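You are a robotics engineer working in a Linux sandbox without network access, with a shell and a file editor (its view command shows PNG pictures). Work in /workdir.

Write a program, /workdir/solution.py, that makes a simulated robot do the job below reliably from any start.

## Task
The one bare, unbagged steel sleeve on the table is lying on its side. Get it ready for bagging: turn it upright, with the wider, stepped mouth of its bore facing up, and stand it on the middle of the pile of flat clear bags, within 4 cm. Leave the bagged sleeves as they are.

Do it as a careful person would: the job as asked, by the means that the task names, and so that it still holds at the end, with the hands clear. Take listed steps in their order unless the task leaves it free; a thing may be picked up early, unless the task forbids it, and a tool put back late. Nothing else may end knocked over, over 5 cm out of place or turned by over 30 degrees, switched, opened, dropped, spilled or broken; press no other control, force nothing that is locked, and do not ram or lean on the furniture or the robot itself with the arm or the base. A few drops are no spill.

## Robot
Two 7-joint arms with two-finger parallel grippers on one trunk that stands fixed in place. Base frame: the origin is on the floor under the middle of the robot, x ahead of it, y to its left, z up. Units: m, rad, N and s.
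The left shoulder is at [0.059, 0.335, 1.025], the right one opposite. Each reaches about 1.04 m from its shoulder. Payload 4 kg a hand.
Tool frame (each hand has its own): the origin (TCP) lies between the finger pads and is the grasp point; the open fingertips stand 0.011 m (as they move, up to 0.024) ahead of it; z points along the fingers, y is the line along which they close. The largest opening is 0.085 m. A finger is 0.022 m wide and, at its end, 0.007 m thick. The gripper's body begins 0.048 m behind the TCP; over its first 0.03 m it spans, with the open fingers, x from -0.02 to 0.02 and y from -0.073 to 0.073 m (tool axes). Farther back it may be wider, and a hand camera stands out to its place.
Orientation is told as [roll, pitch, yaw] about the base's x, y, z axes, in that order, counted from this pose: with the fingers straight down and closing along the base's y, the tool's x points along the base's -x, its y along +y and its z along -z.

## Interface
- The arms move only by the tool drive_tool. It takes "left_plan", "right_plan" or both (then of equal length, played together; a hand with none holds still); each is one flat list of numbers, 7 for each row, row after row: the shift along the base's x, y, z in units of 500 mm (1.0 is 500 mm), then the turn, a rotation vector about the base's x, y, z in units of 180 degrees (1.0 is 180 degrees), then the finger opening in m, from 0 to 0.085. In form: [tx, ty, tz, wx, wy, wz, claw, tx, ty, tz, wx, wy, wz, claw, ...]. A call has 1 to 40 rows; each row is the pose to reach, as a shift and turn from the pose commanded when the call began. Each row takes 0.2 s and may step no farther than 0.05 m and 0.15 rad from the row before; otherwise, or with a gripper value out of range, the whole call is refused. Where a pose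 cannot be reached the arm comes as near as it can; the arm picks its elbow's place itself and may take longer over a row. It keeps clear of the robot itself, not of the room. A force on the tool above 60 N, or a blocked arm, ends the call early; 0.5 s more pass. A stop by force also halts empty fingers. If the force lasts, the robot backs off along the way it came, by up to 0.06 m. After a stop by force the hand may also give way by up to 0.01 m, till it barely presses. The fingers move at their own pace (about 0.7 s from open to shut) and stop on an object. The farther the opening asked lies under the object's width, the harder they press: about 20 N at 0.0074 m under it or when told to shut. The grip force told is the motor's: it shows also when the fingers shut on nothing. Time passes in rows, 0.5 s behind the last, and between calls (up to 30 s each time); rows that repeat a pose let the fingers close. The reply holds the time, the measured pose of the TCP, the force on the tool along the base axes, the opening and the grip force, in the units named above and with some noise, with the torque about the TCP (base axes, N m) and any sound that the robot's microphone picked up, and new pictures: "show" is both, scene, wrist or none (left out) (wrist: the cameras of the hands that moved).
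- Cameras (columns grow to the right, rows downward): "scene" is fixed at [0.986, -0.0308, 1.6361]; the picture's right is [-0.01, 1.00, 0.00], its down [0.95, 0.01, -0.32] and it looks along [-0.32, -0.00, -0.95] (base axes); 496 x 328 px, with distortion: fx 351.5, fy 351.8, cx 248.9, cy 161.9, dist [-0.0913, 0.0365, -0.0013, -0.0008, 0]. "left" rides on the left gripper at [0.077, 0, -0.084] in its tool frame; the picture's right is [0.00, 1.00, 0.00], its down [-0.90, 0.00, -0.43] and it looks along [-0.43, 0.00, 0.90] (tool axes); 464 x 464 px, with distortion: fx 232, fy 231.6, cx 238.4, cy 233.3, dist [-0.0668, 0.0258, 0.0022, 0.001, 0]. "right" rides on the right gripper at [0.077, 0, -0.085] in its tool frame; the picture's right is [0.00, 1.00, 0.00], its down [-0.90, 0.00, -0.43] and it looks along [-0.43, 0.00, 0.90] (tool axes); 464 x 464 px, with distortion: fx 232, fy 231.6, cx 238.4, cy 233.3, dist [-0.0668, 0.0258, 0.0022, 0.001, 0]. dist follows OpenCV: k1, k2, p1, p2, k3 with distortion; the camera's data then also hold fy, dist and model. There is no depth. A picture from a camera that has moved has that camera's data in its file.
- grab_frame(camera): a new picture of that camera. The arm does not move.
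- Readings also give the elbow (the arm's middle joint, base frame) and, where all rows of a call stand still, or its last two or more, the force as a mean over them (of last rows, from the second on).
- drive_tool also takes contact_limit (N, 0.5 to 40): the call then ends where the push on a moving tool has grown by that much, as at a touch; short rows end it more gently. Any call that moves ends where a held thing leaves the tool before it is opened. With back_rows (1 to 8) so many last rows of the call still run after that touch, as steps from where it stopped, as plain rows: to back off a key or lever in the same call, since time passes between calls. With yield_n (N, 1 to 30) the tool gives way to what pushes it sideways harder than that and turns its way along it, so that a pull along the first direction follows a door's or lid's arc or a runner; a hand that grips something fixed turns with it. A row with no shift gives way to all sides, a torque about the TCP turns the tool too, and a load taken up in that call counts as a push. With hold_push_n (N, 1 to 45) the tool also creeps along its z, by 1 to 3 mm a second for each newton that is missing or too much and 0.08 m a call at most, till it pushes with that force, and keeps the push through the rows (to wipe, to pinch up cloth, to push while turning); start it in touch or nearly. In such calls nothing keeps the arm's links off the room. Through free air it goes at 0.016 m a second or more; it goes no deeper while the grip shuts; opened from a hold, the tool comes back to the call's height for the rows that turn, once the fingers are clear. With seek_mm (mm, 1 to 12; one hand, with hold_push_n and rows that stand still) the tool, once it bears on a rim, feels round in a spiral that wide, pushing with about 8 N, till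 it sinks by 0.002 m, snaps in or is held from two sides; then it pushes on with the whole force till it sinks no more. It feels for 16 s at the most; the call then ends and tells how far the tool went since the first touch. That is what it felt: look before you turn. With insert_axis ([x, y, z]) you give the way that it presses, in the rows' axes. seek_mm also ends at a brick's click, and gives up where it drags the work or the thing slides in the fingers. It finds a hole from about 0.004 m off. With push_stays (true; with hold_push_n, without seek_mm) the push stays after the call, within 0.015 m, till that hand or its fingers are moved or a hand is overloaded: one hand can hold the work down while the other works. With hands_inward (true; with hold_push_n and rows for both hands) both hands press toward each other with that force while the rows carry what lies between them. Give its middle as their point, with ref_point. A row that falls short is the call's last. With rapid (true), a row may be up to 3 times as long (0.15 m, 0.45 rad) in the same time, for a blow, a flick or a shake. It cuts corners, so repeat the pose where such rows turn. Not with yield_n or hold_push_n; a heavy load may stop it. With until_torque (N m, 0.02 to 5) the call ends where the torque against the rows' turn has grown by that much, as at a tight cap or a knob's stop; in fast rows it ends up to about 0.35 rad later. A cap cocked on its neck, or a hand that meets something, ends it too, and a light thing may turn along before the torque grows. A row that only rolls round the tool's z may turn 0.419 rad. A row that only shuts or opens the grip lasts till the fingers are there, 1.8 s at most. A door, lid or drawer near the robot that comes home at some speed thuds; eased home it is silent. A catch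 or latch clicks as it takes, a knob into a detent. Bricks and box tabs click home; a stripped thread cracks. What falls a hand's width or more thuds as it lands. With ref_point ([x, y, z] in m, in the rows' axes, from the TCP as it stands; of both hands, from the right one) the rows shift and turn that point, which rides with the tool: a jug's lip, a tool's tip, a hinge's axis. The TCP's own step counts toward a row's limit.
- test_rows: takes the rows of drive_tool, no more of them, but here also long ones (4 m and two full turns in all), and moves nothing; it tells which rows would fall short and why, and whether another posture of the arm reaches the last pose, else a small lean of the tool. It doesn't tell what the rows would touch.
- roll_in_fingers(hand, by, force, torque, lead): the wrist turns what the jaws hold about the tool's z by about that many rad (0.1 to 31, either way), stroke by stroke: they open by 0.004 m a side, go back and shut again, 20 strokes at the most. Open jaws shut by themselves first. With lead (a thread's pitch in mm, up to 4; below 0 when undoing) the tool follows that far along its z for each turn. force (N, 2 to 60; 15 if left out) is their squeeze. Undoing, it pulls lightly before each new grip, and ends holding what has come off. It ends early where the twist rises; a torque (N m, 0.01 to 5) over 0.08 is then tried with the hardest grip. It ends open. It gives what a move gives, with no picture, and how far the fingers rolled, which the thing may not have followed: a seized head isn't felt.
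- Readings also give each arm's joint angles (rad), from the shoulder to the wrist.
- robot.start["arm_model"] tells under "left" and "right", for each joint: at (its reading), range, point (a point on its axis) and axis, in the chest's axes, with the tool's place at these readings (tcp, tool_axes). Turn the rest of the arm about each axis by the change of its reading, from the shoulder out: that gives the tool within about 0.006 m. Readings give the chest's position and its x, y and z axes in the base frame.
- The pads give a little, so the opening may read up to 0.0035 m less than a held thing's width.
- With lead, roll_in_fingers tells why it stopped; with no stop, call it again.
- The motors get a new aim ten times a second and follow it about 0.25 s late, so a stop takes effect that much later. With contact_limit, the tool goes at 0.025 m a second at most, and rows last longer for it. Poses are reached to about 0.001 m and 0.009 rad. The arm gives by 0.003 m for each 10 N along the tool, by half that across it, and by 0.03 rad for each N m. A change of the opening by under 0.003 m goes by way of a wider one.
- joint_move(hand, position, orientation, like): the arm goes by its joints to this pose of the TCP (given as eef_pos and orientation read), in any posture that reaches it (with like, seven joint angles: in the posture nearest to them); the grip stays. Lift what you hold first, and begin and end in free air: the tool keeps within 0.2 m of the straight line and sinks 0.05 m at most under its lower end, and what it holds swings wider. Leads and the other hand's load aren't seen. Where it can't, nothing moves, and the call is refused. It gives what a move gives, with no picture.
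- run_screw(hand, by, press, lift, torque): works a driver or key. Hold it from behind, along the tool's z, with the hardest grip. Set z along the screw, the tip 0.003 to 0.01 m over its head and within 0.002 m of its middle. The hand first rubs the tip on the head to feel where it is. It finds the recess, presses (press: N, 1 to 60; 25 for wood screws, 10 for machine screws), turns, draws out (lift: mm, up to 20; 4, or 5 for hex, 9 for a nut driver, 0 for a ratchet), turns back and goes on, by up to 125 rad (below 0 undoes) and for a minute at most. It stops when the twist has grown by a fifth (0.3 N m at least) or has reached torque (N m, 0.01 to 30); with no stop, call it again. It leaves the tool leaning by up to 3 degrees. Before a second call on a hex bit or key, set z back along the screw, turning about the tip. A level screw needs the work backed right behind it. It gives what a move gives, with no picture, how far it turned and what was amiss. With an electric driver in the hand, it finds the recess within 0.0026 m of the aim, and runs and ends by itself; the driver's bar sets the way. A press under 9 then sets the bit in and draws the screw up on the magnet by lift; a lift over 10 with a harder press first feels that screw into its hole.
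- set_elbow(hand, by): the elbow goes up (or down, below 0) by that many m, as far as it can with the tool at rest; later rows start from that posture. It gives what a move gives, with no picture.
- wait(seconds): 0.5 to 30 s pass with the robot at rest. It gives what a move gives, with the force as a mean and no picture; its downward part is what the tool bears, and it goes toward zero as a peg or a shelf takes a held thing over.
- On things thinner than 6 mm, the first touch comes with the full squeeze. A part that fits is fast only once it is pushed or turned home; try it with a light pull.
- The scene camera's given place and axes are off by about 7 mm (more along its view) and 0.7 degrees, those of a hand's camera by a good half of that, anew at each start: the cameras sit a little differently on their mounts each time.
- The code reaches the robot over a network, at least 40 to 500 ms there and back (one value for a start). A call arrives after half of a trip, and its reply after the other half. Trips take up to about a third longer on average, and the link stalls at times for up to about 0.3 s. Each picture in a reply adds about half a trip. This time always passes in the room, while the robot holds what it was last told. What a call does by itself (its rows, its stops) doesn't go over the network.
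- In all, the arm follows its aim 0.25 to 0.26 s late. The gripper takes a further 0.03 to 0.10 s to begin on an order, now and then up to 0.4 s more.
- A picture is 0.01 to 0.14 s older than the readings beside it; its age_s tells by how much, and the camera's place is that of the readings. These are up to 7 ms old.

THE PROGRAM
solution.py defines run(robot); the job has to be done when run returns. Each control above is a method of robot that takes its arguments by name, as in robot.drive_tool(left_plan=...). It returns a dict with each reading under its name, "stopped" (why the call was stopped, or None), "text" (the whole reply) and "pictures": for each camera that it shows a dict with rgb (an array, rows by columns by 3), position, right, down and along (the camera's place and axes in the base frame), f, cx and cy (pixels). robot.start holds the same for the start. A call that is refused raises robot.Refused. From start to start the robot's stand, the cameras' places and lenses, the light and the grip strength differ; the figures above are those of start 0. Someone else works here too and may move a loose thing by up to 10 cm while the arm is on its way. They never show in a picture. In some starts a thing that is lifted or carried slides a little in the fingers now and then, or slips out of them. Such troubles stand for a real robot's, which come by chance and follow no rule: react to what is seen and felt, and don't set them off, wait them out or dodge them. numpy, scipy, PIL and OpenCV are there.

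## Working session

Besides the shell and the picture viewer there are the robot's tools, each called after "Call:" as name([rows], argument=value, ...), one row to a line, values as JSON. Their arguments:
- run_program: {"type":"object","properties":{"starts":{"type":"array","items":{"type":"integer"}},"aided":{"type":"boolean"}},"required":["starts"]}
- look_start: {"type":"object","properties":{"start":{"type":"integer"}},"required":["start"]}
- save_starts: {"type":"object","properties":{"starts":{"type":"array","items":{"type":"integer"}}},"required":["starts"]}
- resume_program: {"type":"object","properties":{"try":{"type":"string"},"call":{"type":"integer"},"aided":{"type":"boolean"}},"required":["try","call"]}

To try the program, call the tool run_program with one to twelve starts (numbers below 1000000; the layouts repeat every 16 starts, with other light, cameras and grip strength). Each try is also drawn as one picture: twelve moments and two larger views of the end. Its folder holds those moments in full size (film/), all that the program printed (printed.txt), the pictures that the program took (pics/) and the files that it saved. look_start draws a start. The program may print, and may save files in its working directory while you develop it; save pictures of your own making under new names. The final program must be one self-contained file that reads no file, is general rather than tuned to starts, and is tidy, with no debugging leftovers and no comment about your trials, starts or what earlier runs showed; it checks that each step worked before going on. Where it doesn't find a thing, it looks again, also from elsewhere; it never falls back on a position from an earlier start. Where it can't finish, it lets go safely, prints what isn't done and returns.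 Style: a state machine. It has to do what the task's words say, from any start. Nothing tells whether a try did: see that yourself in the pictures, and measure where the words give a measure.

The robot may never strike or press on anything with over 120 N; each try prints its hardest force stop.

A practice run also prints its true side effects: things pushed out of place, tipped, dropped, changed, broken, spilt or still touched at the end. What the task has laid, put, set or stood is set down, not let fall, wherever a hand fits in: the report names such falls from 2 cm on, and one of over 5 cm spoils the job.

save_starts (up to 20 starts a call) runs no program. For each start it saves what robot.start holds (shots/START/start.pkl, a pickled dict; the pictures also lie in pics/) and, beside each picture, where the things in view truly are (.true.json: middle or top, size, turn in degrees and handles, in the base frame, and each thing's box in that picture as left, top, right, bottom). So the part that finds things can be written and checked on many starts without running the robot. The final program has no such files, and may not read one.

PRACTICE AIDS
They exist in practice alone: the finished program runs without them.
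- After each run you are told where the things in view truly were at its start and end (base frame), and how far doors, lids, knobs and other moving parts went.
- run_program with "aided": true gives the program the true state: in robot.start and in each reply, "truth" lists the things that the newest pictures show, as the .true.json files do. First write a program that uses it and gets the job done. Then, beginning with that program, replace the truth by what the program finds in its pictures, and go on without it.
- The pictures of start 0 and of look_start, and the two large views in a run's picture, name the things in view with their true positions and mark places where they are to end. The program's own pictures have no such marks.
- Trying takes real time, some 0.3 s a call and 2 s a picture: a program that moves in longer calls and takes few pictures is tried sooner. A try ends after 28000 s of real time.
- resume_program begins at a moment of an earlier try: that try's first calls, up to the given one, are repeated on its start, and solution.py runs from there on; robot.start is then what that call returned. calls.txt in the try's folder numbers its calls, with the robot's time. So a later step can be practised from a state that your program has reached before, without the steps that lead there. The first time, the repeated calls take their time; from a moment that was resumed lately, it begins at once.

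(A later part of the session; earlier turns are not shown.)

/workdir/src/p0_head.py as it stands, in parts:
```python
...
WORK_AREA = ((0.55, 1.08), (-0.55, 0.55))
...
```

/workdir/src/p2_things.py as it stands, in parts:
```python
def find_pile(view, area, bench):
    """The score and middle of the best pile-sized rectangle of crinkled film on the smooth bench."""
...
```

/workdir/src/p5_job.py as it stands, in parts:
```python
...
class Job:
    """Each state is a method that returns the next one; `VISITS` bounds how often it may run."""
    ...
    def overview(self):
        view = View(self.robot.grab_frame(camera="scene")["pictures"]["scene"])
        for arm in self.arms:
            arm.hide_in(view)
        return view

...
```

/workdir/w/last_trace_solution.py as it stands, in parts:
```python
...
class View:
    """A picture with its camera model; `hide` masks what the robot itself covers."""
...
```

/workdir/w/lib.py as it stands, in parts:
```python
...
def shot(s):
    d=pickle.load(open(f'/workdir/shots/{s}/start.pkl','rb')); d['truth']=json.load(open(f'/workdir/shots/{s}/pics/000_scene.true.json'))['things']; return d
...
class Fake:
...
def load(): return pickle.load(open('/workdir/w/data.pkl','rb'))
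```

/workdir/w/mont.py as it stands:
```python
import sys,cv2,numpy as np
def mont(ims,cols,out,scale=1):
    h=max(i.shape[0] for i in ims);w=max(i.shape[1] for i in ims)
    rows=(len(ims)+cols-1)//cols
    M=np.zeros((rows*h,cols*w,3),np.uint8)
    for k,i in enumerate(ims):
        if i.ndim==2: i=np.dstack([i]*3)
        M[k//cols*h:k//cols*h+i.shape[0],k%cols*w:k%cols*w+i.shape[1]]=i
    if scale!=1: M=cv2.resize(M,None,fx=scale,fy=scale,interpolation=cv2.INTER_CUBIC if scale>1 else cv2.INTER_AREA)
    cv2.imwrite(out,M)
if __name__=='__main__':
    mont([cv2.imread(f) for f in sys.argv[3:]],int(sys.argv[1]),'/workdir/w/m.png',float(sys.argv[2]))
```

```bash
cd /workdir/w; export OMP_NUM_THREADS=1; cat > pm.py <<'EOF'
from lib import *
from multiprocessing import Pool
def one(d):
    if 'shots' in d:
        st=shot(int(d.split('/')[-1])); j=Job(Fake(st)); j.robot.pic=st['pictures']['scene']; v=j.overview()
    else:
        p=json.load(open(d+'/pics/000_scene.json')); p['rgb']=cv2.imread(d+'/pics/000_scene.png')[:,:,::-1]; v=View(p)
    s,m=find_pile(v,WORK_AREA,0.77)
    f=max([find_pile(v,a,0.77) for a in (((.55,1.08),(-.55,m[1]-.12)),((.55,1.08),(m[1]+.12,.55)),((.55,m[0]-.1),(-.2,.3)),((m[0]+.1,1.08),(-.2,.3)))],key=lambda x:x[0])
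    return round(float(s),2),round(float(f[0]),2),m.round(2).tolist(),f[1].round(2).tolist()
D=sorted(glob.glob('../shots/*'))+sorted(glob.glob('../runs/00[89]_*')+glob.glob('../runs/012_*'))
R=Pool(2).map(one,D)
print('true',sorted(r[0] for r in R)); print('false',sorted(r[1] for r in R)); print(sorted(R,key=lambda r:r[0]-r[1])[:5]); print(np.ptp([r[2] for r in R],axis=0))
EOF
python3 pm.py; cd ..; for f in runs/0{08,09,11,12}_*/out.txt; do grep -m1 "judge" $f | sed -E 's/.*\] ([0-9.]+) bench.*/\1/' ; done | sort | tr '\n' ' '
```

```text
true [0.48, 0.52, 0.52, 0.53, 0.53, 0.54, 0.55, 0.56, 0.56, 0.56, 0.56, 0.57, 0.58, 0.58, 0.59, 0.6, 0.6, 0.6, 0.61, 0.61, 0.61, 0.62, 0.62, 0.62, 0.62, 0.63, 0.63, 0.63, 0.63, 0.64, 0.64, 0.64, 0.64, 0.64, 0.64, 0.64, 0.65, 0.65, 0.65, 0.65, 0.66, 0.66, 0.66, 0.67, 0.67, 0.67, 0.67, 0.68, 0.69, 0.69, 0.69, 0.69, 0.7, 0.7, 0.7, 0.71, 0.71, 0.71, 0.72, 0.72, 0.73, 0.73, 0.73]
false [0.24, 0.29, 0.33, 0.35, 0.35, 0.35, 0.35, 0.37, 0.38, 0.38, 0.38, 0.38, 0.38, 0.38, 0.38, 0.39, 0.39, 0.39, 0.4, 0.4, 0.4, 0.4, 0.41, 0.41, 0.41, 0.42, 0.42, 0.42, 0.42, 0.42, 0.42, 0.43, 0.43, 0.43, 0.43, 0.43, 0.43, 0.44, 0.44, 0.44, 0.44, 0.45, 0.45, 0.45, 0.46, 0.46, 0.46, 0.46, 0.46, 0.47, 0.47, 0.47, 0.48, 0.49, 0.5, 0.5, 0.51, 0.54, 0.55, 0.55, 0.57, 0.58, 0.62]
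[(0.57, 0.62, [0.6, -0.37], [0.86, 0.06]), (0.59, 0.55, [0.88, 0.02], [0.62, -0.43]), (0.48, 0.41, [0.87, 0.02], [0.8, -0.53]), (0.56, 0.48, [0.81, 0.01], [0.55, -0.46]), (0.62, 0.51, [0.87, 0.02], [0.61, -0.42])]
[0.29 0.46]
[12] inspect(l)->judge [0.744 0.059 0.951] a/t/r [-30.  30.   0.] op 0.0854 F [0.2, -0.2, 0.3] j7 2.29  [13] inspect(l)->judge [0.736 0.045 0.95 ] a/t/r [-30.  30.  -0.] op 0.0854 F [-0.4, 0.3, 0.2] j7 2.46  [13] inspect(l)->judge [0.744 0.059 0.951] a/t/r [-30.  30.  -0.] op 0.0854 F [0.2, -0.2, 0.3] j7 2.29  [13] inspect(l)->judge [0.753 0.054 0.943] a/t/r [-30.  30.   0.] op 0.0853 F [0.2, 0.6, -0.7] j7 2.47  [13] inspect(l)->judge [0.798 0.083 0.95 ] a/t/r [-15.  30.  -0.] op 0.0854 F [0.5, -0.1, 0.8] j7 2.39  [13] inspect(l)->judge [0.807 0.056 0.947] a/t/r [-30.  30.   0.] op 0.0853 F [-0.3, -0.1, 0.1] j7 2.42  [13] inspect(r)->judge [ 0.732 -0.007  0.946] a/t/r [ 0. 30. 20.] op 0.0852 F [-0.5, -0.2, 0.0] j7 1.84  [13] inspect(r)->judge [0.745 0.004 0.943] a/t/r [-0. 30. 20.] op 0.0853 F [-0.4, 1.0, 0.5] j7 1.90  [13] inspect(r)->judge [0.768 0.011 0.958] a/t/r [ 0. 30. 20.] op 0.0850 F [-0.7, -0.2, 0.5] j7 1.97  [13] inspect(r)->judge [0.783 0.002 0.946] a/t/r [-1. 30. 20.] op 0.0852 F [-0.3, 0.4, -0.7] j7 1.97  [14] inspect(l)->judge [0.733 0.049 0.951] a/t/r [-30.  30.  -0.] op 0.0853 F [0.5, 0.6, -0.3] j7 2.33  [14] inspect(l)->judge [0.741 0.047 0.948] a/t/r [-30.  30.  -0.] op 0.0853 F [0.9, -0.2, -0.3] j7 2.31  [14] inspect(l)->judge [0.756 0.044 0.945] a/t/r [-30.  30.   0.] op 0.0853 F [0.2, -0.4, -0.2] j7 2.48  [14] inspect(l)->judge [0.79  0.088 0.947] a/t/r [-15.  30.  -0.] op 0.0853 F [-0.5, 0.7, 0.7] j7 2.34  [14] inspect(l)->judge [0.796 0.092 0.954] a/t/r [-15.  30.   0.] op 0.0852 F [0.3, -0.7, -0.5] j7 2.56  [14] inspect(l)->judge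 [0.806 0.074 0.942] a/t/r [-15.  30.  -0.] op 0.0855 F [0.0, -0.8, 0.3] j7 2.44  [14] inspect(l)->judge [0.807 0.074 0.942] a/t/r [-15.  30.  -0.] op 0.0855 F [0.0, -0.8, 0.3] j7 2.45  [15] inspect(l)->judge [0.732 0.048 0.952] a/t/r [-30.  30.   0.] op 0.0852 F [-0.1, 0.3, -0.1] j7 2.51  [15] inspect(l)->judge [0.746 0.042 0.944] a/t/r [-30.  30.   0.] op 0.0853 F [-0.2, 0.3, -0.2] j7 2.23  [15] inspect(l)->judge [0.76  0.059 0.949] a/t/r [-30.  30.  -0.] op 0.0852 F [0.5, 0.3, -0.9] j7 2.24  [15] inspect(l)->judge [0.778 0.093 0.947] a/t/r [-15.  30.  -0.] op 0.0852 F [0.2, -0.8, 0.5] j7 2.35  [15] inspect(l)->judge [0.796 0.092 0.954] a/t/r [-15.  30.   0.] op 0.0852 F [0.3, 0.0, -0.4] j7 2.56  [15] inspect(r)->judge [ 0.799 -0.017  0.949] a/t/r [15. 30. 20.] op 0.0853 F [0.5, 0.3, 0.7] j7 2.09  [15] inspect(r)->judge [0.778 0.023 0.946] a/t/r [15. 30. 20.] op 0.0852 F [0.3, -0.1, -0.1] j7 2.00  [16] inspect(l)->judge [0.778 0.093 0.947] a/t/r [-15.  30.   0.] op 0.0852 F [0.2, -0.8, 0.5] j7 2.35  [16] inspect(l)->judge [0.782 0.093 0.949] a/t/r [-30.  30.  -0.] op 0.0854 F [0.0, -0.5, 0.0] j7 -3.02  [16] inspect(l)->judge [0.794 0.067 0.943] a/t/r [-15.  30.  -0.] op 0.0852 F [-0.1, 0.4, -0.5] j7 2.24  [16] inspect(l)->judge [0.798 0.049 0.942] a/t/r [-30.  30.   0.] op 0.0851 F [-0.4, -1.0, -1.1] j7 2.46  [16] inspect(l)->judge [0.799 0.054 0.948] a/t/r [-30.  30.   0.] op 0.0853 F [0.8, 0.0, 0.3] j7 2.50  [16] inspect(l)->judge [0.799 0.08  0.95 ] a/t/r [-15.  30.  -0.] op 0.0851 F [0.5, 0.2, 0.3] j7 2.28  [16] inspect(r)->judge [ 0.791 -0.022  0.948] a/t/r [15. 30. 20.] op 0.0851 F [0.5, 1.1, 0.0] j7 1.94  [17] inspect(l)->judge [0.784 0.089 0.948] a/t/r [-15.  30.   0.] op 0.0853 F [0.1, -0.1, -0.4] j7 2.28  [18] inspect(l)->judge [0.78  0.072 0.951] a/t/r [-15.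  30.   0.] op 0.0853 F [0.7, 0.3, 0.3] j7 2.38  
```

```bash
cd /workdir; wc -l src/*.py; cat src/p0_head.py src/p1_*.py src/p2_*.py
```

```text
  132 src/p0_head.py
  251 src/p1_vision.py
   72 src/p2_things.py
  157 src/p3_plan.py
  127 src/p4_arm.py
  378 src/p5_job.py
 1117 total
"""Stand the bare steel sleeve, stepped mouth up, on the middle of the pile of clear bags.

The sleeve is found by fitting its outline to the edges in the pictures. A leaning hand grips it
across its diameter and rolls half a turn, which brings it upright; where one grip cannot do that,
the sleeve is laid down and gripped anew. Poses are 4 x 4 matrices in the base frame, and a
sleeve's z axis points out of its stepped mouth. Units are m, rad and N.
"""
import functools
import itertools
from collections import Counter, namedtuple

import cv2
import numpy as np
from scipy.spatial import ConvexHull
from scipy.spatial.transform import Rotation

# The work. Circles on the sleeve are (radius, height along its axis).
RADIUS, LENGTH = 0.034, 0.035
OUTER_CIRCLES = ((0.0338, 0.0172), (0.034, -0.0165))
INNER_CIRCLES = ((0.023, -0.016), (0.0232, 0.0045), (0.0303, 0.0105))
APERTURES = ((0.023, -0.0165), (0.023, 0.0045), (0.032, 0.0175))
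PILE_SIZE = np.array([0.168, 0.233])
BAGGED_RADIUS, BAGGED_HEIGHT = 0.036, 0.040
CRATE_HEIGHT = 0.115
BENCH_GUESS = 0.77          # its height until a hand camera has measured it
WORK_AREA = ((0.55, 1.08), (-0.55, 0.55))

UP = np.array([0.0, 0.0, 1.0])
FINGERS_DOWN = np.diag([-1.0, 1.0, -1.0])
OPEN = 0.085
STAND_OFF = 0.07            # the hand comes in and leaves along its fingers by this much
CARRY_GAP = 0.007           # the sleeve is carried low, so that it cannot fall far and roll away
SQUEEZE = 0.009             # the fingers are told to shut by this much under the sleeve's width
LIFTING_REACH = 0.765       # a loaded hand lifts with ease while its middle is this near the shoulder


# ---------------------------------------------------------------------------------- geometry

def norm(v):
    return np.linalg.norm(v, axis=-1)


def unit(v):
    return v / (norm(v)[..., None] + 1e-12)


def dot(a, b):
    return np.sum(a * b, axis=-1)


def grid(*axes):
    return np.stack(np.meshgrid(*axes, indexing="ij"), axis=-1).reshape(-1, len(axes))


def heading(yaw):
    return np.stack([np.cos(yaw), np.sin(yaw), np.zeros_like(yaw)], axis=-1)


def circle(radius, count=24):
    return radius * heading(np.arange(count) * 2 * np.pi / count)


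def area_around(point, reach):
    return [(value - reach, value + reach) for value in point[:2]]


def wrapped(angle):
    return (angle + np.pi) % (2 * np.pi) - np.pi


def shortfall(value, wanted):
    return np.maximum(0, 1 - value / wanted) ** 2


def make_pose(rotation, position=(0, 0, 0)):
    pose = np.eye(4)
    pose[:3, :3], pose[:3, 3] = rotation, position
    return pose


def turn(axis, angle):
    return Rotation.from_euler(axis, angle).as_matrix()


def shifted(pose, shift):
    return make_pose(pose[:3, :3], pose[:3, 3] + shift)


def transform(poses, points):
    return points @ np.swapaxes(poses[..., :3, :3], -1, -2) + poses[..., None, :3, 3]


def turn_between(a, b):
    return Rotation.from_matrix(b[:3, :3] @ a[:3, :3].T).as_rotvec()


def alike(a, b, distance, angle):
    return norm((a - b)[:3, 3]) < distance and norm(turn_between(a, b)) < angle


def backed_off(tool):
    return shifted(tool, -STAND_OFF * tool[:3, 2])


def sleeve_pose(centre, axis):
    y = unit(np.cross(UP, axis)) if abs(axis[2]) < 0.999 else unit(np.cross(axis, [1.0, 0, 0]))
    return make_pose(np.column_stack([np.cross(y, axis), y, axis]), centre)


def stands(sleeve):
    return abs(sleeve[2, 2]) > 0.7


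def centre_height(standing):
    return LENGTH / 2 if standing else RADIUS


def hand_boxes(opening):
    """Boxes (x, y and z ranges in the tool frame) that enclose the hand."""
    pad = opening / 2
    tip = np.interp(opening, (0.035, 0.068, OPEN), (0.023, 0.018, 0.011))
    boxes = [((-0.020, 0.020), (-0.040, 0.040), (-0.100, -0.048)),      # palm
             ((-0.036, 0.036), (-0.036, 0.036), (-0.200, -0.100)),      # wrist
             ((0.064, 0.092), (-0.015, 0.015), (-0.113, -0.086)),       # camera
             ((0.036, 0.082), (-0.047, 0.047), (-0.165, -0.137)),       # wrist sensor
             ((-0.053, -0.030), (-0.016, 0.016), (-0.118, -0.083))]     # connector
    for side in (-1, 1):
        boxes.append(((-0.011, 0.011), (side * pad, side * (pad + 0.012)), (tip - 0.037, tip)))
        boxes.append(((-0.018, 0.018), (side * pad, side * (pad + 0.031)), (-0.092, tip - 0.039)))
    return boxes


# ------------------------------------------------------------------------------------ vision

Sighting = namedtuple("Sighting", "bareness outline exact mouth_known pose")


class View:
    """A picture with its camera model; `hide` masks what the robot itself covers."""

    def __init__(self, picture):
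        self.lens = picture
        self.rgb = np.asarray(picture["rgb"], np.float32)
        self.grey = self.rgb.mean(axis=2)
        self.pose = make_pose(np.column_stack([picture[k] for k in ("right", "down", "along")]),
                              picture["position"])
        self.clear = np.ones_like(self.grey)
        self.edge_maps = {}

    @property
    def eye(self):
        return self.pose[:3, 3]

    def project(self, points):
        local = ((points - self.eye) @ self.pose[:3, :3]).astype(np.float32)
        depth = np.maximum(local[..., 2], 1e-3)
        x, y = np.clip(local[..., 0] / depth, -3, 3), np.clip(local[..., 1] / depth, -3, 3)
        k1, k2, p1, p2, k3 = map(float, self.lens.get("dist", np.zeros(5)))
        r2 = np.minimum(x * x + y * y, 2.5)
        gain = 1 + r2 * (k1 + r2 * (k2 + r2 * k3))
        u = x * gain + 2 * p1 * x * y + p2 * (r2 + 2 * x * x)
        v = y * gain + 2 * p2 * x * y + p1 * (r2 + 2 * y * y)
        return np.stack([self.lens["cx"] + self.lens["f"] * u,
                         self.lens["cy"] + self.lens.get("fy", self.lens["f"]) * v], axis=-1)

    def pixels_per_metre(self, point):
        return self.lens["f"] / max((point - self.eye) @ self.pose[:3, 2], 0.05)

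    def is_close(self, point):
        return norm(point - self.eye) < 0.5

    def hide(self, corners):
        cv2.fillConvexPoly(self.clear, cv2.convexHull(self.project(corners).astype(np.int32)), 0)

    def edge_map(self, blur):
        """Thin edges as vectors of twice their direction, spread over about `blur` pixels."""
        blur = 0.8 * 1.25 ** round(np.log(max(blur, 0.8) / 0.8) / np.log(1.25))
        if blur not in self.edge_maps:
            smoothing = max(0.7, 0.35 * blur)
            grey = cv2.GaussianBlur(self.grey, (0, 0), smoothing)
            gx, gy = cv2.Scharr(grey, -1, 1, 0) / 32, cv2.Scharr(grey, -1, 0, 1) / 32
            slope = np.hypot(gx, gy) + 1e-6
            rows, cols = np.indices(grey.shape, np.float32)
            weight = 1 / (slope ** 2 + (0.0175 * (grey + 20) / smoothing) ** 2)
            for way in (-1, 1):
                weight *= slope >= cv2.remap(slope, cols + way * gx / slope,
                                             rows + way * gy / slope, cv2.INTER_LINEAR)
            edges = np.dstack([weight * (gx * gx - gy * gy), weight * 2 * gx * gy])
            edges = cv2.GaussianBlur(edges, (0, 0), blur) * 2.5 * blur
            self.edge_maps[blur] = edges / np.maximum(1, norm(edges))[..., None]
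        return self.edge_maps[blur]

    def edge_support(self, points, strokes, blur):
        """How well the edges follow short strokes (-1 to 1), and their visible length in pixels."""
        pixels = self.project(points)
        step = (self.project(points + 0.1 * strokes) - pixels) * 10
        du, dv = step[..., 0], step[..., 1]
        square = du * du + dv * dv + 1e-9
        edges = sample(self.edge_map(blur), pixels)
        support = (edges[..., 0] * (dv * dv - du * du) - edges[..., 1] * 2 * du * dv) / square
        return support, np.sqrt(square), sample(self.clear, pixels)


def sample(image, pixels):
    return cv2.remap(image, pixels.astype(np.float32), None, cv2.INTER_LINEAR)


def climb(rate, start, directions, tolerances):
    """Pattern search for the best `rate(trials, tolerance)`, coarse to fine."""
    moves = grid(*[(0, -1, 1)] * len(directions)) @ np.asarray(directions, float)
    best, score = np.asarray(start, float), 0.0
    for tolerance, stride in itertools.product(tolerances, (0.7, 0.35)):
        for _ in range(8):
            trials = best + moves * tolerance * stride
            scores = rate(trials, tolerance)
            best, score = trials[scores.argmax()], scores.max()
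            if scores.argmax() == 0:
                break
    return best, score


def camera_error(view, tool):
    """The hand camera's offset from its given place (tool axes), from the open fingertips."""
    corners = np.array([[0.011, 0.0495, -0.016], [0.011, 0.0495, 0.007], [0.011, 0.0425, 0.007],
                        [-0.011, 0.0425, 0.007], [-0.011, 0.0425, -0.024]])
    sides = [(a * flip, b * flip) for a, b in zip(corners, corners[1:])
             for flip in (np.array([1, 1, 1]), np.array([1, -1, 1]))]
    points = np.concatenate([np.linspace(a, b, 10)[1:-1] for a, b in sides])
    strokes = np.repeat([(b - a) / 9 for a, b in sides], 8, axis=0) @ tool[:3, :3].T

    def rate(offsets, tolerance):
        blur = tolerance * view.pixels_per_metre(tool[:3, 3])
        return view.edge_support(transform(tool, points - offsets[:, None]), strokes, blur)[0].mean(1)

    offsets = grid(*[np.linspace(-0.014, 0.014, 15)] * 3)
    best, score = climb(rate, offsets[rate(offsets, 0.0012).argmax()], 2 * np.eye(3), (0.0006, 0.0003))
    return best if score > 0.3 else np.zeros(3)


def facing(centres, axes, eye):
    """The eye's height along and distance from each axis, and unit vectors toward and across it."""
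    sight = (eye - centres)[:, None]
    height = dot(sight, axes[:, None])
    sideways = sight - height[..., None] * axes[:, None] + 1e-7
    return height, norm(sideways), unit(sideways), np.cross(axes[:, None], unit(sideways))


def outline(centres, axes, eye, count):
    """Points, strokes and their visibility on each sleeve's circles and on its two flanks."""
    eye_height, eye_radius, toward, across = facing(centres, axes, eye)
    axes = axes[:, None]
    angle = (np.arange(count) + 0.5) * 2 * np.pi / count
    cos, sin = np.cos(angle), np.sin(angle)
    radial = cos[:, None] * toward + sin[:, None] * across
    tangent = (cos[:, None] * across - sin[:, None] * toward) * 2 * np.pi / count
    curves = []
    for radius, height in OUTER_CIRCLES:
        seen = (eye_radius * cos > radius) | (eye_height / height > 1)
        curves.append((radius * radial + height * axes, radius * tangent, seen))
    for radius, height in INNER_CIRCLES:
        seen = np.abs(eye_height) > LENGTH / 2
        for bore, level in APERTURES:
            part = (level - height) / (eye_height - height + 1e-9)
            passes = np.hypot(radius * cos * (1 - part) + eye_radius * part, radius * sin * (1 - part))
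            seen = seen & ((part <= 0) | (passes < bore + 0.001))
        curves.append((radius * radial + height * axes, radius * tangent, seen))
    graze = np.minimum(RADIUS / eye_radius, 1)[..., None]
    flank = graze * toward + np.sqrt(1 - graze ** 2) * np.sign(sin)[:, None] * across
    along = np.tile(np.linspace(-0.42, 0.42, count // 2), 2)[:, None] * LENGTH
    curves.append((RADIUS * flank + along * axes, np.repeat(axes, count, 1) * 2 * LENGTH / count,
                   np.repeat(eye_radius > RADIUS, count, 1)))
    points, strokes, seen = (np.concatenate(part, axis=1) for part in zip(*curves))
    return points + centres[:, None], strokes, seen


def rate_sleeves(view, centres, axes, tolerance, count=48):
    """The share of each supposed outline that the edges bear out; its weakest side counts most."""
    points, strokes, seen = outline(centres, axes, view.eye, count)
    blur = tolerance * view.pixels_per_metre(centres.mean(axis=0))
    support, length, clear = view.edge_support(points, strokes, blur)
    across = facing(centres, axes, view.eye)[3][:, 0]
    plane = np.stack([across, np.cross(unit(view.eye - centres), across)], axis=2)
    place, run = (points - centres[:, None]) @ plane, np.abs(strokes @ plane)
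    side = np.where(run[..., 0] > run[..., 1], place[..., 1] > 0, 2 + (place[..., 0] > 0))
    borne, whole = support * clear * length * seen, (0.5 + 0.5 * clear) * length * seen
    shares = np.array([dot(borne, side == k) / (dot(whole, side == k) + 1e-6) for k in range(4)])
    return 0.65 * shares.mean(axis=0) + 0.35 * shares.min(axis=0)


def wall_sheen(view, centres, axes):
    """How much more each outer wall's brightness varies around than along it, as bare steel's does."""
    _, eye_radius, toward, across = facing(centres, axes, view.eye)
    angle = (np.arccos(np.minimum(RADIUS / eye_radius, 1)) * np.linspace(-0.7, 0.7, 12))[..., None]
    ring = centres[:, None] + RADIUS * (np.cos(angle) * toward + np.sin(angle) * across)
    pixels = [view.project(ring + height * axes[:, None]) for height in np.linspace(-0.3, 0.3, 4) * LENGTH]
    wall = np.log([sample(view.grey, row) + 20 for row in pixels])
    weight = np.min([sample(view.clear, row) for row in pixels], axis=0) + 1e-6
    weight /= weight.sum(axis=1, keepdims=True)
    shade = wall.mean(axis=0)
    around = np.sqrt(dot(weight, (shade - dot(weight, shade)[:, None]) ** 2))
    return around / (dot(weight, wall.std(axis=0)) + 0.03)


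def paleness(view, sleeve):
    """The sleeve's darkest parts against its brightest and its surroundings; a bag makes it pale."""
    ring = circle(1, 48)

    def shades(points):
        pixels = view.project(transform(sleeve, points)[None])
        return sample(view.grey, pixels)[sample(view.clear, pixels) > 0.99]

    body = shades(np.vstack([radius * ring + height * UP for radius, height
                             in grid((0.024, 0.028, 0.032), (-0.014, -0.005, 0.005, 0.014))]))
    around = shades(1.5 * RADIUS * ring)
    if not len(body) or not len(around):
        return 1.0
    return 2 * np.percentile(body, 10) / (np.percentile(body, 85) + np.median(around) + 1)


def fit_resting(view, sleeve, tolerances=(0.003, 0.0015, 0.0008)):
    """Refine the pose of a standing or lying sleeve; its height too, where the view shows it."""
    centre, axis = sleeve[:3, 3], sleeve[:3, 2]
    sight = unit(centre - view.eye)

    def axes(trials):
        return np.tile(UP * np.sign(axis[2]), (len(trials), 1)) if stands(sleeve) else heading(trials[:, 3])

    directions = [[1, 0, 0, 0], [0, 1, 0, 0]]
    if view.is_close(centre) and abs(sight @ axis) > 0.3:
        directions.append([*(3 * sight), 0])
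    if not stands(sleeve):
        directions.append([0, 0, 0, 1 / RADIUS])
    best, score = climb(lambda trials, tolerance: rate_sleeves(view, trials[:, :3], axes(trials), tolerance),
                        [*centre, np.arctan2(axis[1], axis[0])], directions, tolerances)
    return score, sleeve_pose(best[:3], axes(best[None])[0])


def examine(view, guess):
    """Fit a resting sleeve both ways round and judge whether it is the bare one."""
    fits = [fit_resting(view, sleeve_pose(guess[:3, 3], way * guess[:3, 2])) for way in (1, -1)]
    worse, (score, pose) = sorted(fits, key=lambda fit: fit[0])
    reverse = fit_resting(view, sleeve_pose(pose[:3, 3], -pose[:3, 2]), (0.0015, 0.0008))
    lead = abs(score - max(worse[0], reverse[0]))
    if reverse[0] > score:
        score, pose = reverse
    end_on = abs(unit(view.eye - pose[:3, 3]) @ pose[:3, 2])
    if stands(pose) or end_on > 0.8:
        bonus = np.interp(paleness(view, pose), (0.4, 0.6), (0.15, -0.15))
    else:
        bonus = 0.04 * min(wall_sheen(view, pose[None, :3, 3], pose[None, :3, 2])[0], 7)
    exact = view.is_close(pose[:3, 3]) and end_on > 0.3
    return Sighting(score + bonus, score, exact, exact and lead > 0.025, pose)


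def find_sleeves(view, area, bench, standing, limit):
    """The best matches for a standing or a lying sleeve within an area of the bench."""
    places = grid(*[np.arange(low, high, 0.006) for low, high in area], [bench + centre_height(standing)])
    blur = 0.0035 * view.pixels_per_metre(places.mean(axis=0))
    busy = cv2.GaussianBlur(norm(view.edge_map(blur)), (0, 0), 5 * blur) * view.clear * ~blue_mask(view)
    places = places[sample(busy, view.project(places[:, None]))[:, 0] > 0.1]
    if not len(places):
        return []
    # An odd count lets the reversed axes fall between the others.
    axes = np.array([UP, -UP]) if standing else heading(np.arange(27) * 2 * np.pi / 27)
    scores = np.zeros((len(axes), len(places)))
    for row, axis in enumerate(axes):
        axis = np.tile(axis, (len(places), 1))
        scores[row] = rate_sleeves(view, places, axis, 0.0035, 16)
        if not standing:
            scores[row] *= 1 - 1 / (1.5 + wall_sheen(view, places, axis))
    found = []
    while len(found) < limit and scores.max() > 0.15:
        row, column = np.unravel_index(scores.argmax(), scores.shape)
        found.append(examine(view, sleeve_pose(places[column], axes[row])))
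        scores[np.ix_(np.abs(axes @ axes[row]) > 0.9, norm(places - places[column]) < 0.03)] = 0
    return found


def blue_mask(view):
    red, green, blue = np.moveaxis(view.rgb, 2, 0)
    return (blue > 2.2 * red + 15) & (blue > 1.4 * green)


def find_pile(view, area, bench):
    """The score and middle of the best pile-sized rectangle of crinkled film on the smooth bench."""
    cell, band = 0.0025, 5
    middle = np.mean(area, axis=1)
    reach = (norm(np.ptp(area, axis=1)) + norm(PILE_SIZE)) / 2
    steps = np.arange(-reach, reach, cell)
    plane = grid(steps, steps, [0]).reshape(len(steps), len(steps), 3)
    pixels = view.project(plane + [*middle, bench])
    seen = cv2.erode(np.floor(sample(view.clear * ~blue_mask(view), pixels)), np.ones((7, 7)))
    if not seen.any():
        return 0.0, None
    shade = np.log(sample(cv2.GaussianBlur(view.grey, (0, 0), 0.5), pixels) + 10)
    rough = cv2.GaussianBlur(np.abs(shade - cv2.GaussianBlur(shade, (0, 0), 1.2)), (0, 0), 0.8)
    grain = np.percentile(rough[seen > 0], 25) + 0.001
    texture = np.clip(rough / grain / 1.5 - 1, 0, 1).astype(np.float32) * seen
    size = np.int32(PILE_SIZE / cell) | 1
    best = (0.0, None)
    for yaw in np.radians(np.arange(0, 180, 3)):
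        offsets = (plane @ turn("z", yaw).T)[..., :2]
        turned = sample(np.dstack([texture, seen]), (offsets[..., ::-1] + reach) / cell)
        sides = []
        for axis, (depth, width) in enumerate((size, size[::-1])):
            strip = cv2.blur(turned, (band, width) if axis else (width, band))
            strip[..., 0] /= strip[..., 1] + 1e-3
            for way in (-1, 1):
                inner, outer = (np.roll(strip, way * (depth // 2 + k), axis) for k in (-2, 4))
                visible = np.minimum(inner[..., 1], outer[..., 1])
                sides.append((inner[..., 0] - outer[..., 0]) * np.sqrt(np.abs(visible)))
        inside = cv2.blur(turned, tuple(size[::-1] - 2 * band))
        score = np.mean(sides, axis=0) * np.minimum(inside[..., 0] / (inside[..., 1] + 1e-3) / 0.7, 1)
        score *= (np.abs(offsets) <= np.ptp(area, axis=1) / 2).all(axis=2)
        if score.max() > best[0]:
            best = (score.max(), middle + offsets.reshape(-1, 2)[score.argmax()])
    return best


def find_crates(view, bench):
    """The footprints of large blue things: places whose foot and top both look blue, with a margin."""
    cells = grid(*[np.arange(low - 0.1, high + 0.3, 0.01) for low, high in WORK_AREA], [bench])
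    pixels = view.project(np.array([cells + part * CRATE_HEIGHT * UP for part in (0.15, 0.85)]))
    blue = cv2.morphologyEx(blue_mask(view).astype(np.uint8), cv2.MORPH_CLOSE, np.ones((9, 9)))
    footprints = []
    for contour in cv2.findContours(blue, cv2.RETR_EXTERNAL, cv2.CHAIN_APPROX_SIMPLE)[0]:
        shape = cv2.fillConvexPoly(np.zeros_like(view.grey), cv2.convexHull(contour), 1)
        covered = cells[sample(shape, pixels).min(axis=0) > 0.5]
        if len(covered) > 30:
            footprints.append(np.vstack(covered[:, None] + circle(0.02, 8)))
    return footprints


def fit_held(view, tool, held):
    """The score and pose (tool frame) of a held sleeve that may have slid or pivoted between the pads."""
    def pivoted(angles):
        return Rotation.from_rotvec(angles[:, None] * [0, 1, 0]).as_matrix() @ held[:3, :3]

    def rate(trials, tolerance):
        axes = pivoted(trials[:, 3])[:, :, 2] @ tool[:3, :3].T
        change = 2 * norm(trials[:, :3] - held[:3, 3]) + 0.15 * np.abs(trials[:, 3])
        return rate_sleeves(view, transform(tool, trials[:, :3]), axes, tolerance) - change

    view.clear[:] = 1       # a held sleeve is in front of most of the hand
    last = np.append(held[:3, 3], 0)
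    slides = np.linspace(-0.027, 0.027, 19)
    trials = last + grid(slides, [0], slides, np.linspace(-0.75, 0.75, 11))
    starts = [last, *trials[np.argsort(rate(trials, 0.002))[-4:]]]
    directions = np.diag([1.5, 0.5, 1.5, 2 / RADIUS])
    best, score = max((climb(rate, start, directions, (0.0015, 0.0007)) for start in starts),
                      key=lambda fit: fit[1])
    pivot_is_plain = score > 0.65 and abs(best[3]) > 0.12
    return score, make_pose(pivoted(best[3:] * pivot_is_plain)[0], best[:3])
```

```bash
cd /workdir; cat src/p3_*.py src/p4_*.py
```

```text
# ---------------------------------------------------------------------------------- planning

Obstacle = namedtuple("Obstacle", "sides height")           # an upright convex prism on the bench
Grip = namedtuple("Grip", "pose width opening")             # pose: the sleeve in the tool frame
Transfer = namedtuple("Transfer", "cost arm grip pick place")

SPINS = np.array([make_pose(turn("z", angle)) for angle in np.radians(np.arange(0, 360, 7.5))])
# Across the diameter, the fingers reach deep past a lying sleeve but stay short of a standing one's foot.
GRIPS = [Grip(make_pose(turn("y", angle), 0.007 * turn("y", 2 * angle)[:, 2]), 2 * RADIUS, OPEN)
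         for angle in np.radians(np.arange(0, 360, 5))]
GRIPS += [Grip(make_pose(turn("x", angle), (0, 0, 0.026)), LENGTH, LENGTH + 0.025)
          for angle in (-np.pi / 2, np.pi / 2)]
REGRIP_COST = 6.0


def prism(footprint, height):
    return Obstacle(ConvexHull(footprint[:, :2]).equations, height)


def outside(obstacle, points):
    return (points[..., :2] @ obstacle.sides[:, :2].T + obstacle.sides[:, 2]).max(axis=-1)


def sleeve_points(pose):
    return transform(pose, np.vstack([circle(RADIUS) + way * UP * LENGTH / 2 for way in (-1, 1)]))


@functools.lru_cache()
def hand_points(*openings):
    boxes = {box for opening in openings for box in hand_boxes(opening)}
    return np.vstack([grid(*[np.linspace(a, b, 2 + int(abs(b - a) / 0.035)) for a, b in box])
                      for box in boxes])


class Room(namedtuple("Room", "bench obstacles")):
    """The height of the bench and what stands on it."""

    def gaps(self, poses, points):
        """For each pose, the least gap from the points it carries to the bench, and to an obstacle."""
        points = transform(poses, points)
        height = points[..., 2] - self.bench
        gap = np.ones_like(height)
        for obstacle in self.obstacles:
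            if outside(obstacle, poses[..., :3, 3]).min() < 0.22:
                low = height < obstacle.height + 0.05
                gap[low] = np.minimum(gap[low], np.maximum(outside(obstacle, points[low]),
                                                           height[low] - obstacle.height))
        return height.min(axis=-1), gap.min(axis=-1)

    def raised(self, path, points, bench_margin, obstacle_margin):
        """The path lifted just enough, and smoothly, for the points to keep their margins."""
        poses, lift = np.array(path), np.zeros(len(path))
        for _ in range(80):
            over_bench, to_obstacle = self.gaps(poses, points)
            tight = (over_bench < bench_margin) | (to_obstacle < obstacle_margin)
            if not tight.any():
                break
            lift += 0.002 * tight
            poses[tight, 2, 3] += 0.002
        order = np.arange(len(path))
        lift = (lift - 0.008 * np.abs(order[:, None] - order)).max(axis=1)
        return [shifted(pose, UP * height) for pose, height in zip(path, lift)]


def hold_options(arms, sleeve, grip, room):
    """All tool poses that hold a resting sleeve with this grip, and their cost for each arm."""
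    poses = sleeve @ SPINS @ np.linalg.inv(grip.pose)
    costs = np.array([arm.strain(poses) + arm.overhang(poses) for arm in arms]) + 4 * np.abs(poses[:, 2, 1])
    usable = np.isfinite(costs).any(axis=0)
    if usable.any():
        hand = hand_points(grip.opening, grip.width)
        over_bench, to_obstacle = room.gaps(poses[usable], hand)
        under_body = transform(poses[usable], hand[hand[:, 2] < -0.08])[..., 2].min(axis=1) - room.bench
        tightness = shortfall(over_bench, 0.006) + 2 * shortfall(under_body, 0.03) + 3 * shortfall(to_obstacle, 0.015)
        costs[:, usable] += np.where((over_bench > 0) & (to_obstacle > 0.001), tightness, np.inf)
    return poses, costs


def best_holds(arms, sleeve, room):
    """The cheapest tool pose and its cost, indexed [grip, arm]."""
    options = [hold_options(arms, sleeve, grip, room) for grip in GRIPS]
    return (np.array([poses[costs.argmin(axis=1)] for poses, costs in options]),
            np.array([costs.min(axis=1) for _, costs in options]))


def plan_transfers(arms, sleeve, goals, rests, room):
    """Pick-and-place moves that lead to a goal, directly or by way of rests; cheapest first.

    `goals` pairs each upright pose with a cost; `rests` are lying poses for gripping anew.
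    """
    picks, pick_costs = best_holds(arms, sleeve, room)
    seen_edge_on = np.array([grip.pose[0, 2] * grip.pose[2, 2] > -0.1 for grip in GRIPS])
    pick_costs = pick_costs + 0.7 * seen_edge_on[:, None]
    targets = [pose for pose, _ in goals] + rests
    places, costs = map(np.array, zip(*(best_holds(arms, pose, room) for pose in targets)))
    remaining = np.array([cost for _, cost in goals] + [np.inf] * len(rests))
    for _ in range(3):
        onward = (costs + remaining[:, None, None]).min(axis=0)
        remaining[len(goals):] = REGRIP_COST + (costs + onward).min(axis=(1, 2))[len(goals):]
    totals = pick_costs + costs + remaining[:, None, None]
    transfers = [Transfer(totals[t, g, a], arms[a], GRIPS[g], picks[g, a], places[t, g, a])
                 for t, g, a in np.argwhere(np.isfinite(totals))]
    return sorted(transfers, key=lambda transfer: transfer.cost)


def lean(direction):
    """The tool's axes when it leans from straight down to `direction` without rolling."""
    axis = np.cross(-UP, direction)
    return Rotation.from_rotvec(unit(axis) * np.arctan2(norm(axis), -direction[2])).as_matrix() @ FINGERS_DOWN


def roll_of(pose):
    rolled = lean(pose[:3, 2]).T @ pose[:3, :3]
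    return np.arctan2(rolled[1, 0], rolled[0, 0])


def roll_between(start, end, about=0.0):
    """The roll that leads from start to end, counted the way that is nearest to `about`."""
    return about + wrapped(roll_of(end) - roll_of(start) - about)


def pose_between(start, end, roll, part):
    blend = start + part * (end - start)
    return make_pose(lean(unit(blend[:3, 2])) @ turn("z", roll_of(start) + part * roll), blend[:3, 3])


def path_between(start, end, step, roll=0.0):
    """Eased poses from start to end, at most `step` apart, that roll by about `roll`."""
    roll, change = roll_between(start, end, roll), end - start
    count = 1 + int(1.35 * max(norm(change[:3, 3]) / step, (abs(roll) + 1.3 * norm(change[:3, 2])) / 0.14))
    parts = np.arange(1, count + 1) / count
    parts -= 0.35 * np.sin(2 * np.pi * parts) / (2 * np.pi)
    return [pose_between(start, end, roll, part) for part in parts]


def viewpoints(arms, target, axis, used_eyes, room):
    """Arms and tool poses that see the target from somewhere new, into a mouth on `axis`; best first."""
    options = []
    angles = grid(np.radians(np.arange(-75, 76, 15)), np.radians(np.arange(10, 71, 10)),
                  np.radians(np.arange(0, 360, 20)))
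    rotations = [lean(np.sin(tilt) * heading(yaw) - np.cos(tilt) * UP) @ turn("z", roll)
                 for yaw, tilt, roll in angles]
    for arm in arms:
        focus = transform(arm.camera, np.array([[0, -0.045, 0.26]]))[0]
        poses = np.array([make_pose(rotation, target - rotation @ focus) for rotation in rotations])
        eyes = (poses @ arm.camera)[:, :3, 3]
        sight = unit(target - eyes)
        costs = arm.strain(poses) + 8 * (sight[:, 2] + 0.78) ** 2 + 6 * shortfall(np.abs(sight @ axis), 0.75)
        costs += 0.15 * Rotation.from_matrix(poses[:, :3, :3] @ arm.pose[:3, :3].T).magnitude()
        costs += 2 * norm(poses[:, :3, 3] - arm.pose[:3, 3])
        costs += sum(6 * shortfall(norm(eyes - eye), 0.2) for eye in used_eyes)
        over_bench, to_obstacle = room.gaps(poses, hand_points(OPEN))
        usable = np.isfinite(costs) & (over_bench > 2 * RADIUS + 0.015) & (to_obstacle > 0.03)
        options += [(cost, arm, pose) for cost, pose in zip(costs[usable], poses[usable])]
    return [option[1:] for option in sorted(options, key=lambda option: option[0])]


# -------------------------------------------------------------------------------------- arms

class Arm:
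    """One arm: its pose, its reach and its hand camera."""

    def __init__(self, robot, side):
        self.robot, self.side, self.reply = robot, side, robot.start
        self.outward = 1 if side == "left" else -1
        model = robot.start["arm_model"][side]
        joints = np.array([model["point"][i] for i in (1, 3, 5)] + [model["tcp"]])
        self.shoulder = robot.start["chest position"] + joints[0] @ np.array(robot.start["chest axes"])
        self.upper_arm, self.forearm, self.hand_length = norm(np.diff(joints, axis=0))
        self.opening = OPEN
        self.posture = np.array(self.reading("joint angles"))
        self.rest = make_pose(FINGERS_DOWN @ turn("z", -0.5 * self.outward), self.shoulder + [0.38, 0, 0])
        self.first_view = View(robot.start["pictures"][side])
        self.given_camera = np.linalg.inv(self.pose) @ self.first_view.pose
        self.camera = shifted(self.given_camera, camera_error(self.first_view, self.pose))

    def reading(self, name):
        return self.reply[f"{self.side}_{name}"]

    @property
    def pose(self):
        return make_pose(turn("xyz", self.reading("orientation")) @ FINGERS_DOWN, self.reading("eef_pos"))

    def look(self):
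        """A new picture from the hand camera, and the tool pose that goes with it."""
        view = View(self.robot.grab_frame(camera=self.side)["pictures"][self.side])
        tool = view.pose @ np.linalg.inv(self.given_camera)
        view.pose = tool @ self.camera
        boxes = hand_boxes(self.reading("opening"))
        for box in boxes[:1] + boxes[-4:]:
            view.hide(transform(tool, grid(*box)))
        return view, tool

    def hide_in(self, view):
        tool = self.pose
        wrist = tool[:3, 3] - self.hand_length * tool[:3, 2]
        thickness = grid(*[(-0.045, 0.045)] * 3)
        for end in (np.array(self.reading("elbow")), tool[:3, 3] - 0.15 * tool[:3, 2]):
            view.hide(np.vstack([wrist + thickness, end + thickness]))
        for box in hand_boxes(self.reading("opening")):
            view.hide(transform(tool, grid(*box)))

    def strain(self, poses):
        """A cost for how awkward each tool pose is; infinite when out of reach."""
        pointing = poses[:, :3, 2]
        reach = poses[:, :3, 3] - self.hand_length * pointing - self.shoulder
        span, forward = norm(reach), unit(reach)
        slack = self.upper_arm + self.forearm - span
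        ahead = np.minimum((span ** 2 + self.forearm ** 2 - self.upper_arm ** 2) / (2 * span), self.forearm)
        elbow_side = np.array([0, 0.4 * self.outward, 1])
        elbow_side = unit(elbow_side - (forward @ elbow_side)[:, None] * forward)
        forearm = unit(ahead[:, None] * forward - np.sqrt(np.abs(self.forearm ** 2 - ahead ** 2))[:, None] * elbow_side)
        bend = np.arccos(np.clip(dot(forearm, pointing), -1, 1))
        to_roll_stop = np.arccos(np.clip(dot(unit(np.cross(forearm, pointing)), poses[:, :3, 1]), -1, 1))
        cost = 1.5 * shortfall(slack, 0.05) + shortfall(2 - bend, 0.7) + 2 * shortfall(to_roll_stop, 0.5)
        return np.where((slack > 0.008) & (bend < 1.95) & (pointing[:, 2] < -0.25), cost, np.inf)

    def overhang(self, poses):
        """A cost for bearing the sleeve so far out that the shoulder can hardly lift it."""
        lever = norm(poses[:, :2, 3] - 0.2 * poses[:, :2, 2] - self.shoulder[:2])
        return 8 * (np.maximum(0, lever - LIFTING_REACH) / 0.025) ** 2

    def rolls(self, start, end):
        """The two ways to roll from start to end, first the one that avoids the wrist's stop."""
        middle = -2.4 * self.outward
        roll = wrapped(roll_of(end) - middle) - wrapped(roll_of(start) - middle)
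        return [way for way in (roll, roll - np.copysign(2 * np.pi, roll)) if abs(way) < 5.5]

    def plan(self, path, opening):
        start = self.pose
        rows = [[*((pose - start)[:3, 3] / 0.5), *(turn_between(start, pose) / np.pi), opening] for pose in path]
        return {f"{self.side}_plan": np.ravel(rows).tolist()}

    def can_follow(self, path):
        stride = 1 + len(path) // 36
        try:
            reply = self.robot.test_rows(**self.plan(path[::-stride][::-1], self.opening))
        except self.robot.Refused:
            return False
        return "fall short" not in reply["text"]

    def follow(self, path, opening=None, tolerance=0.008, **options):
        """Drive along the path and settle; False if the arm was stopped or fell short."""
        self.opening = self.opening if opening is None else opening
        steps = []
        for start, end in zip([self.pose] + path, path):
            shift, rotation = end[:3, 3] - start[:3, 3], turn_between(start, end)
            count = 1 + int(max(norm(shift) / 0.048, norm(rotation) / 0.145))
            steps += [make_pose(Rotation.from_rotvec(part * rotation).as_matrix() @ start[:3, :3],
                                start[:3, 3] + part * shift) for part in np.arange(1, count + 1) / count]
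        steps += steps[-1:] * 2
        for first in range(0, len(steps), 20):
            chunk = steps[first:first + 20]
            self.reply = self.robot.drive_tool(**self.plan(chunk, self.opening), **options)
            if self.reply["stopped"] or not alike(self.pose, chunk[-1], tolerance, 0.06):
                return False
        return True

    def untangle(self):
        """From high above the bench, go by the joints to the rest pose in the starting posture."""
        if self.at_rest() and np.abs(self.posture - self.reading("joint angles")).max() < 1.3:
            return True
        orientation = Rotation.from_matrix(self.rest[:3, :3] @ FINGERS_DOWN).as_euler("xyz")
        try:
            self.reply = self.robot.joint_move(hand=self.side, position=self.rest[:3, 3].tolist(),
                                               orientation=orientation.tolist(), like=self.posture.tolist())
        except self.robot.Refused:
            return False
        return self.at_rest()

    def is_twisted(self):
        """Whether the upper arm has rolled so far that the elbow is on its way down."""
        return abs(self.reading("joint angles")[2]) > 1.6

    def at_rest(self):
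        return norm(self.pose[:3, 3] - self.rest[:3, 3]) < 0.02

    def slide(self, shift, step, **options):
        return self.follow(path_between(self.pose, shifted(self.pose, shift), step), **options)

    def set_fingers(self, opening):
        return self.follow([self.pose] * 2, opening)
```

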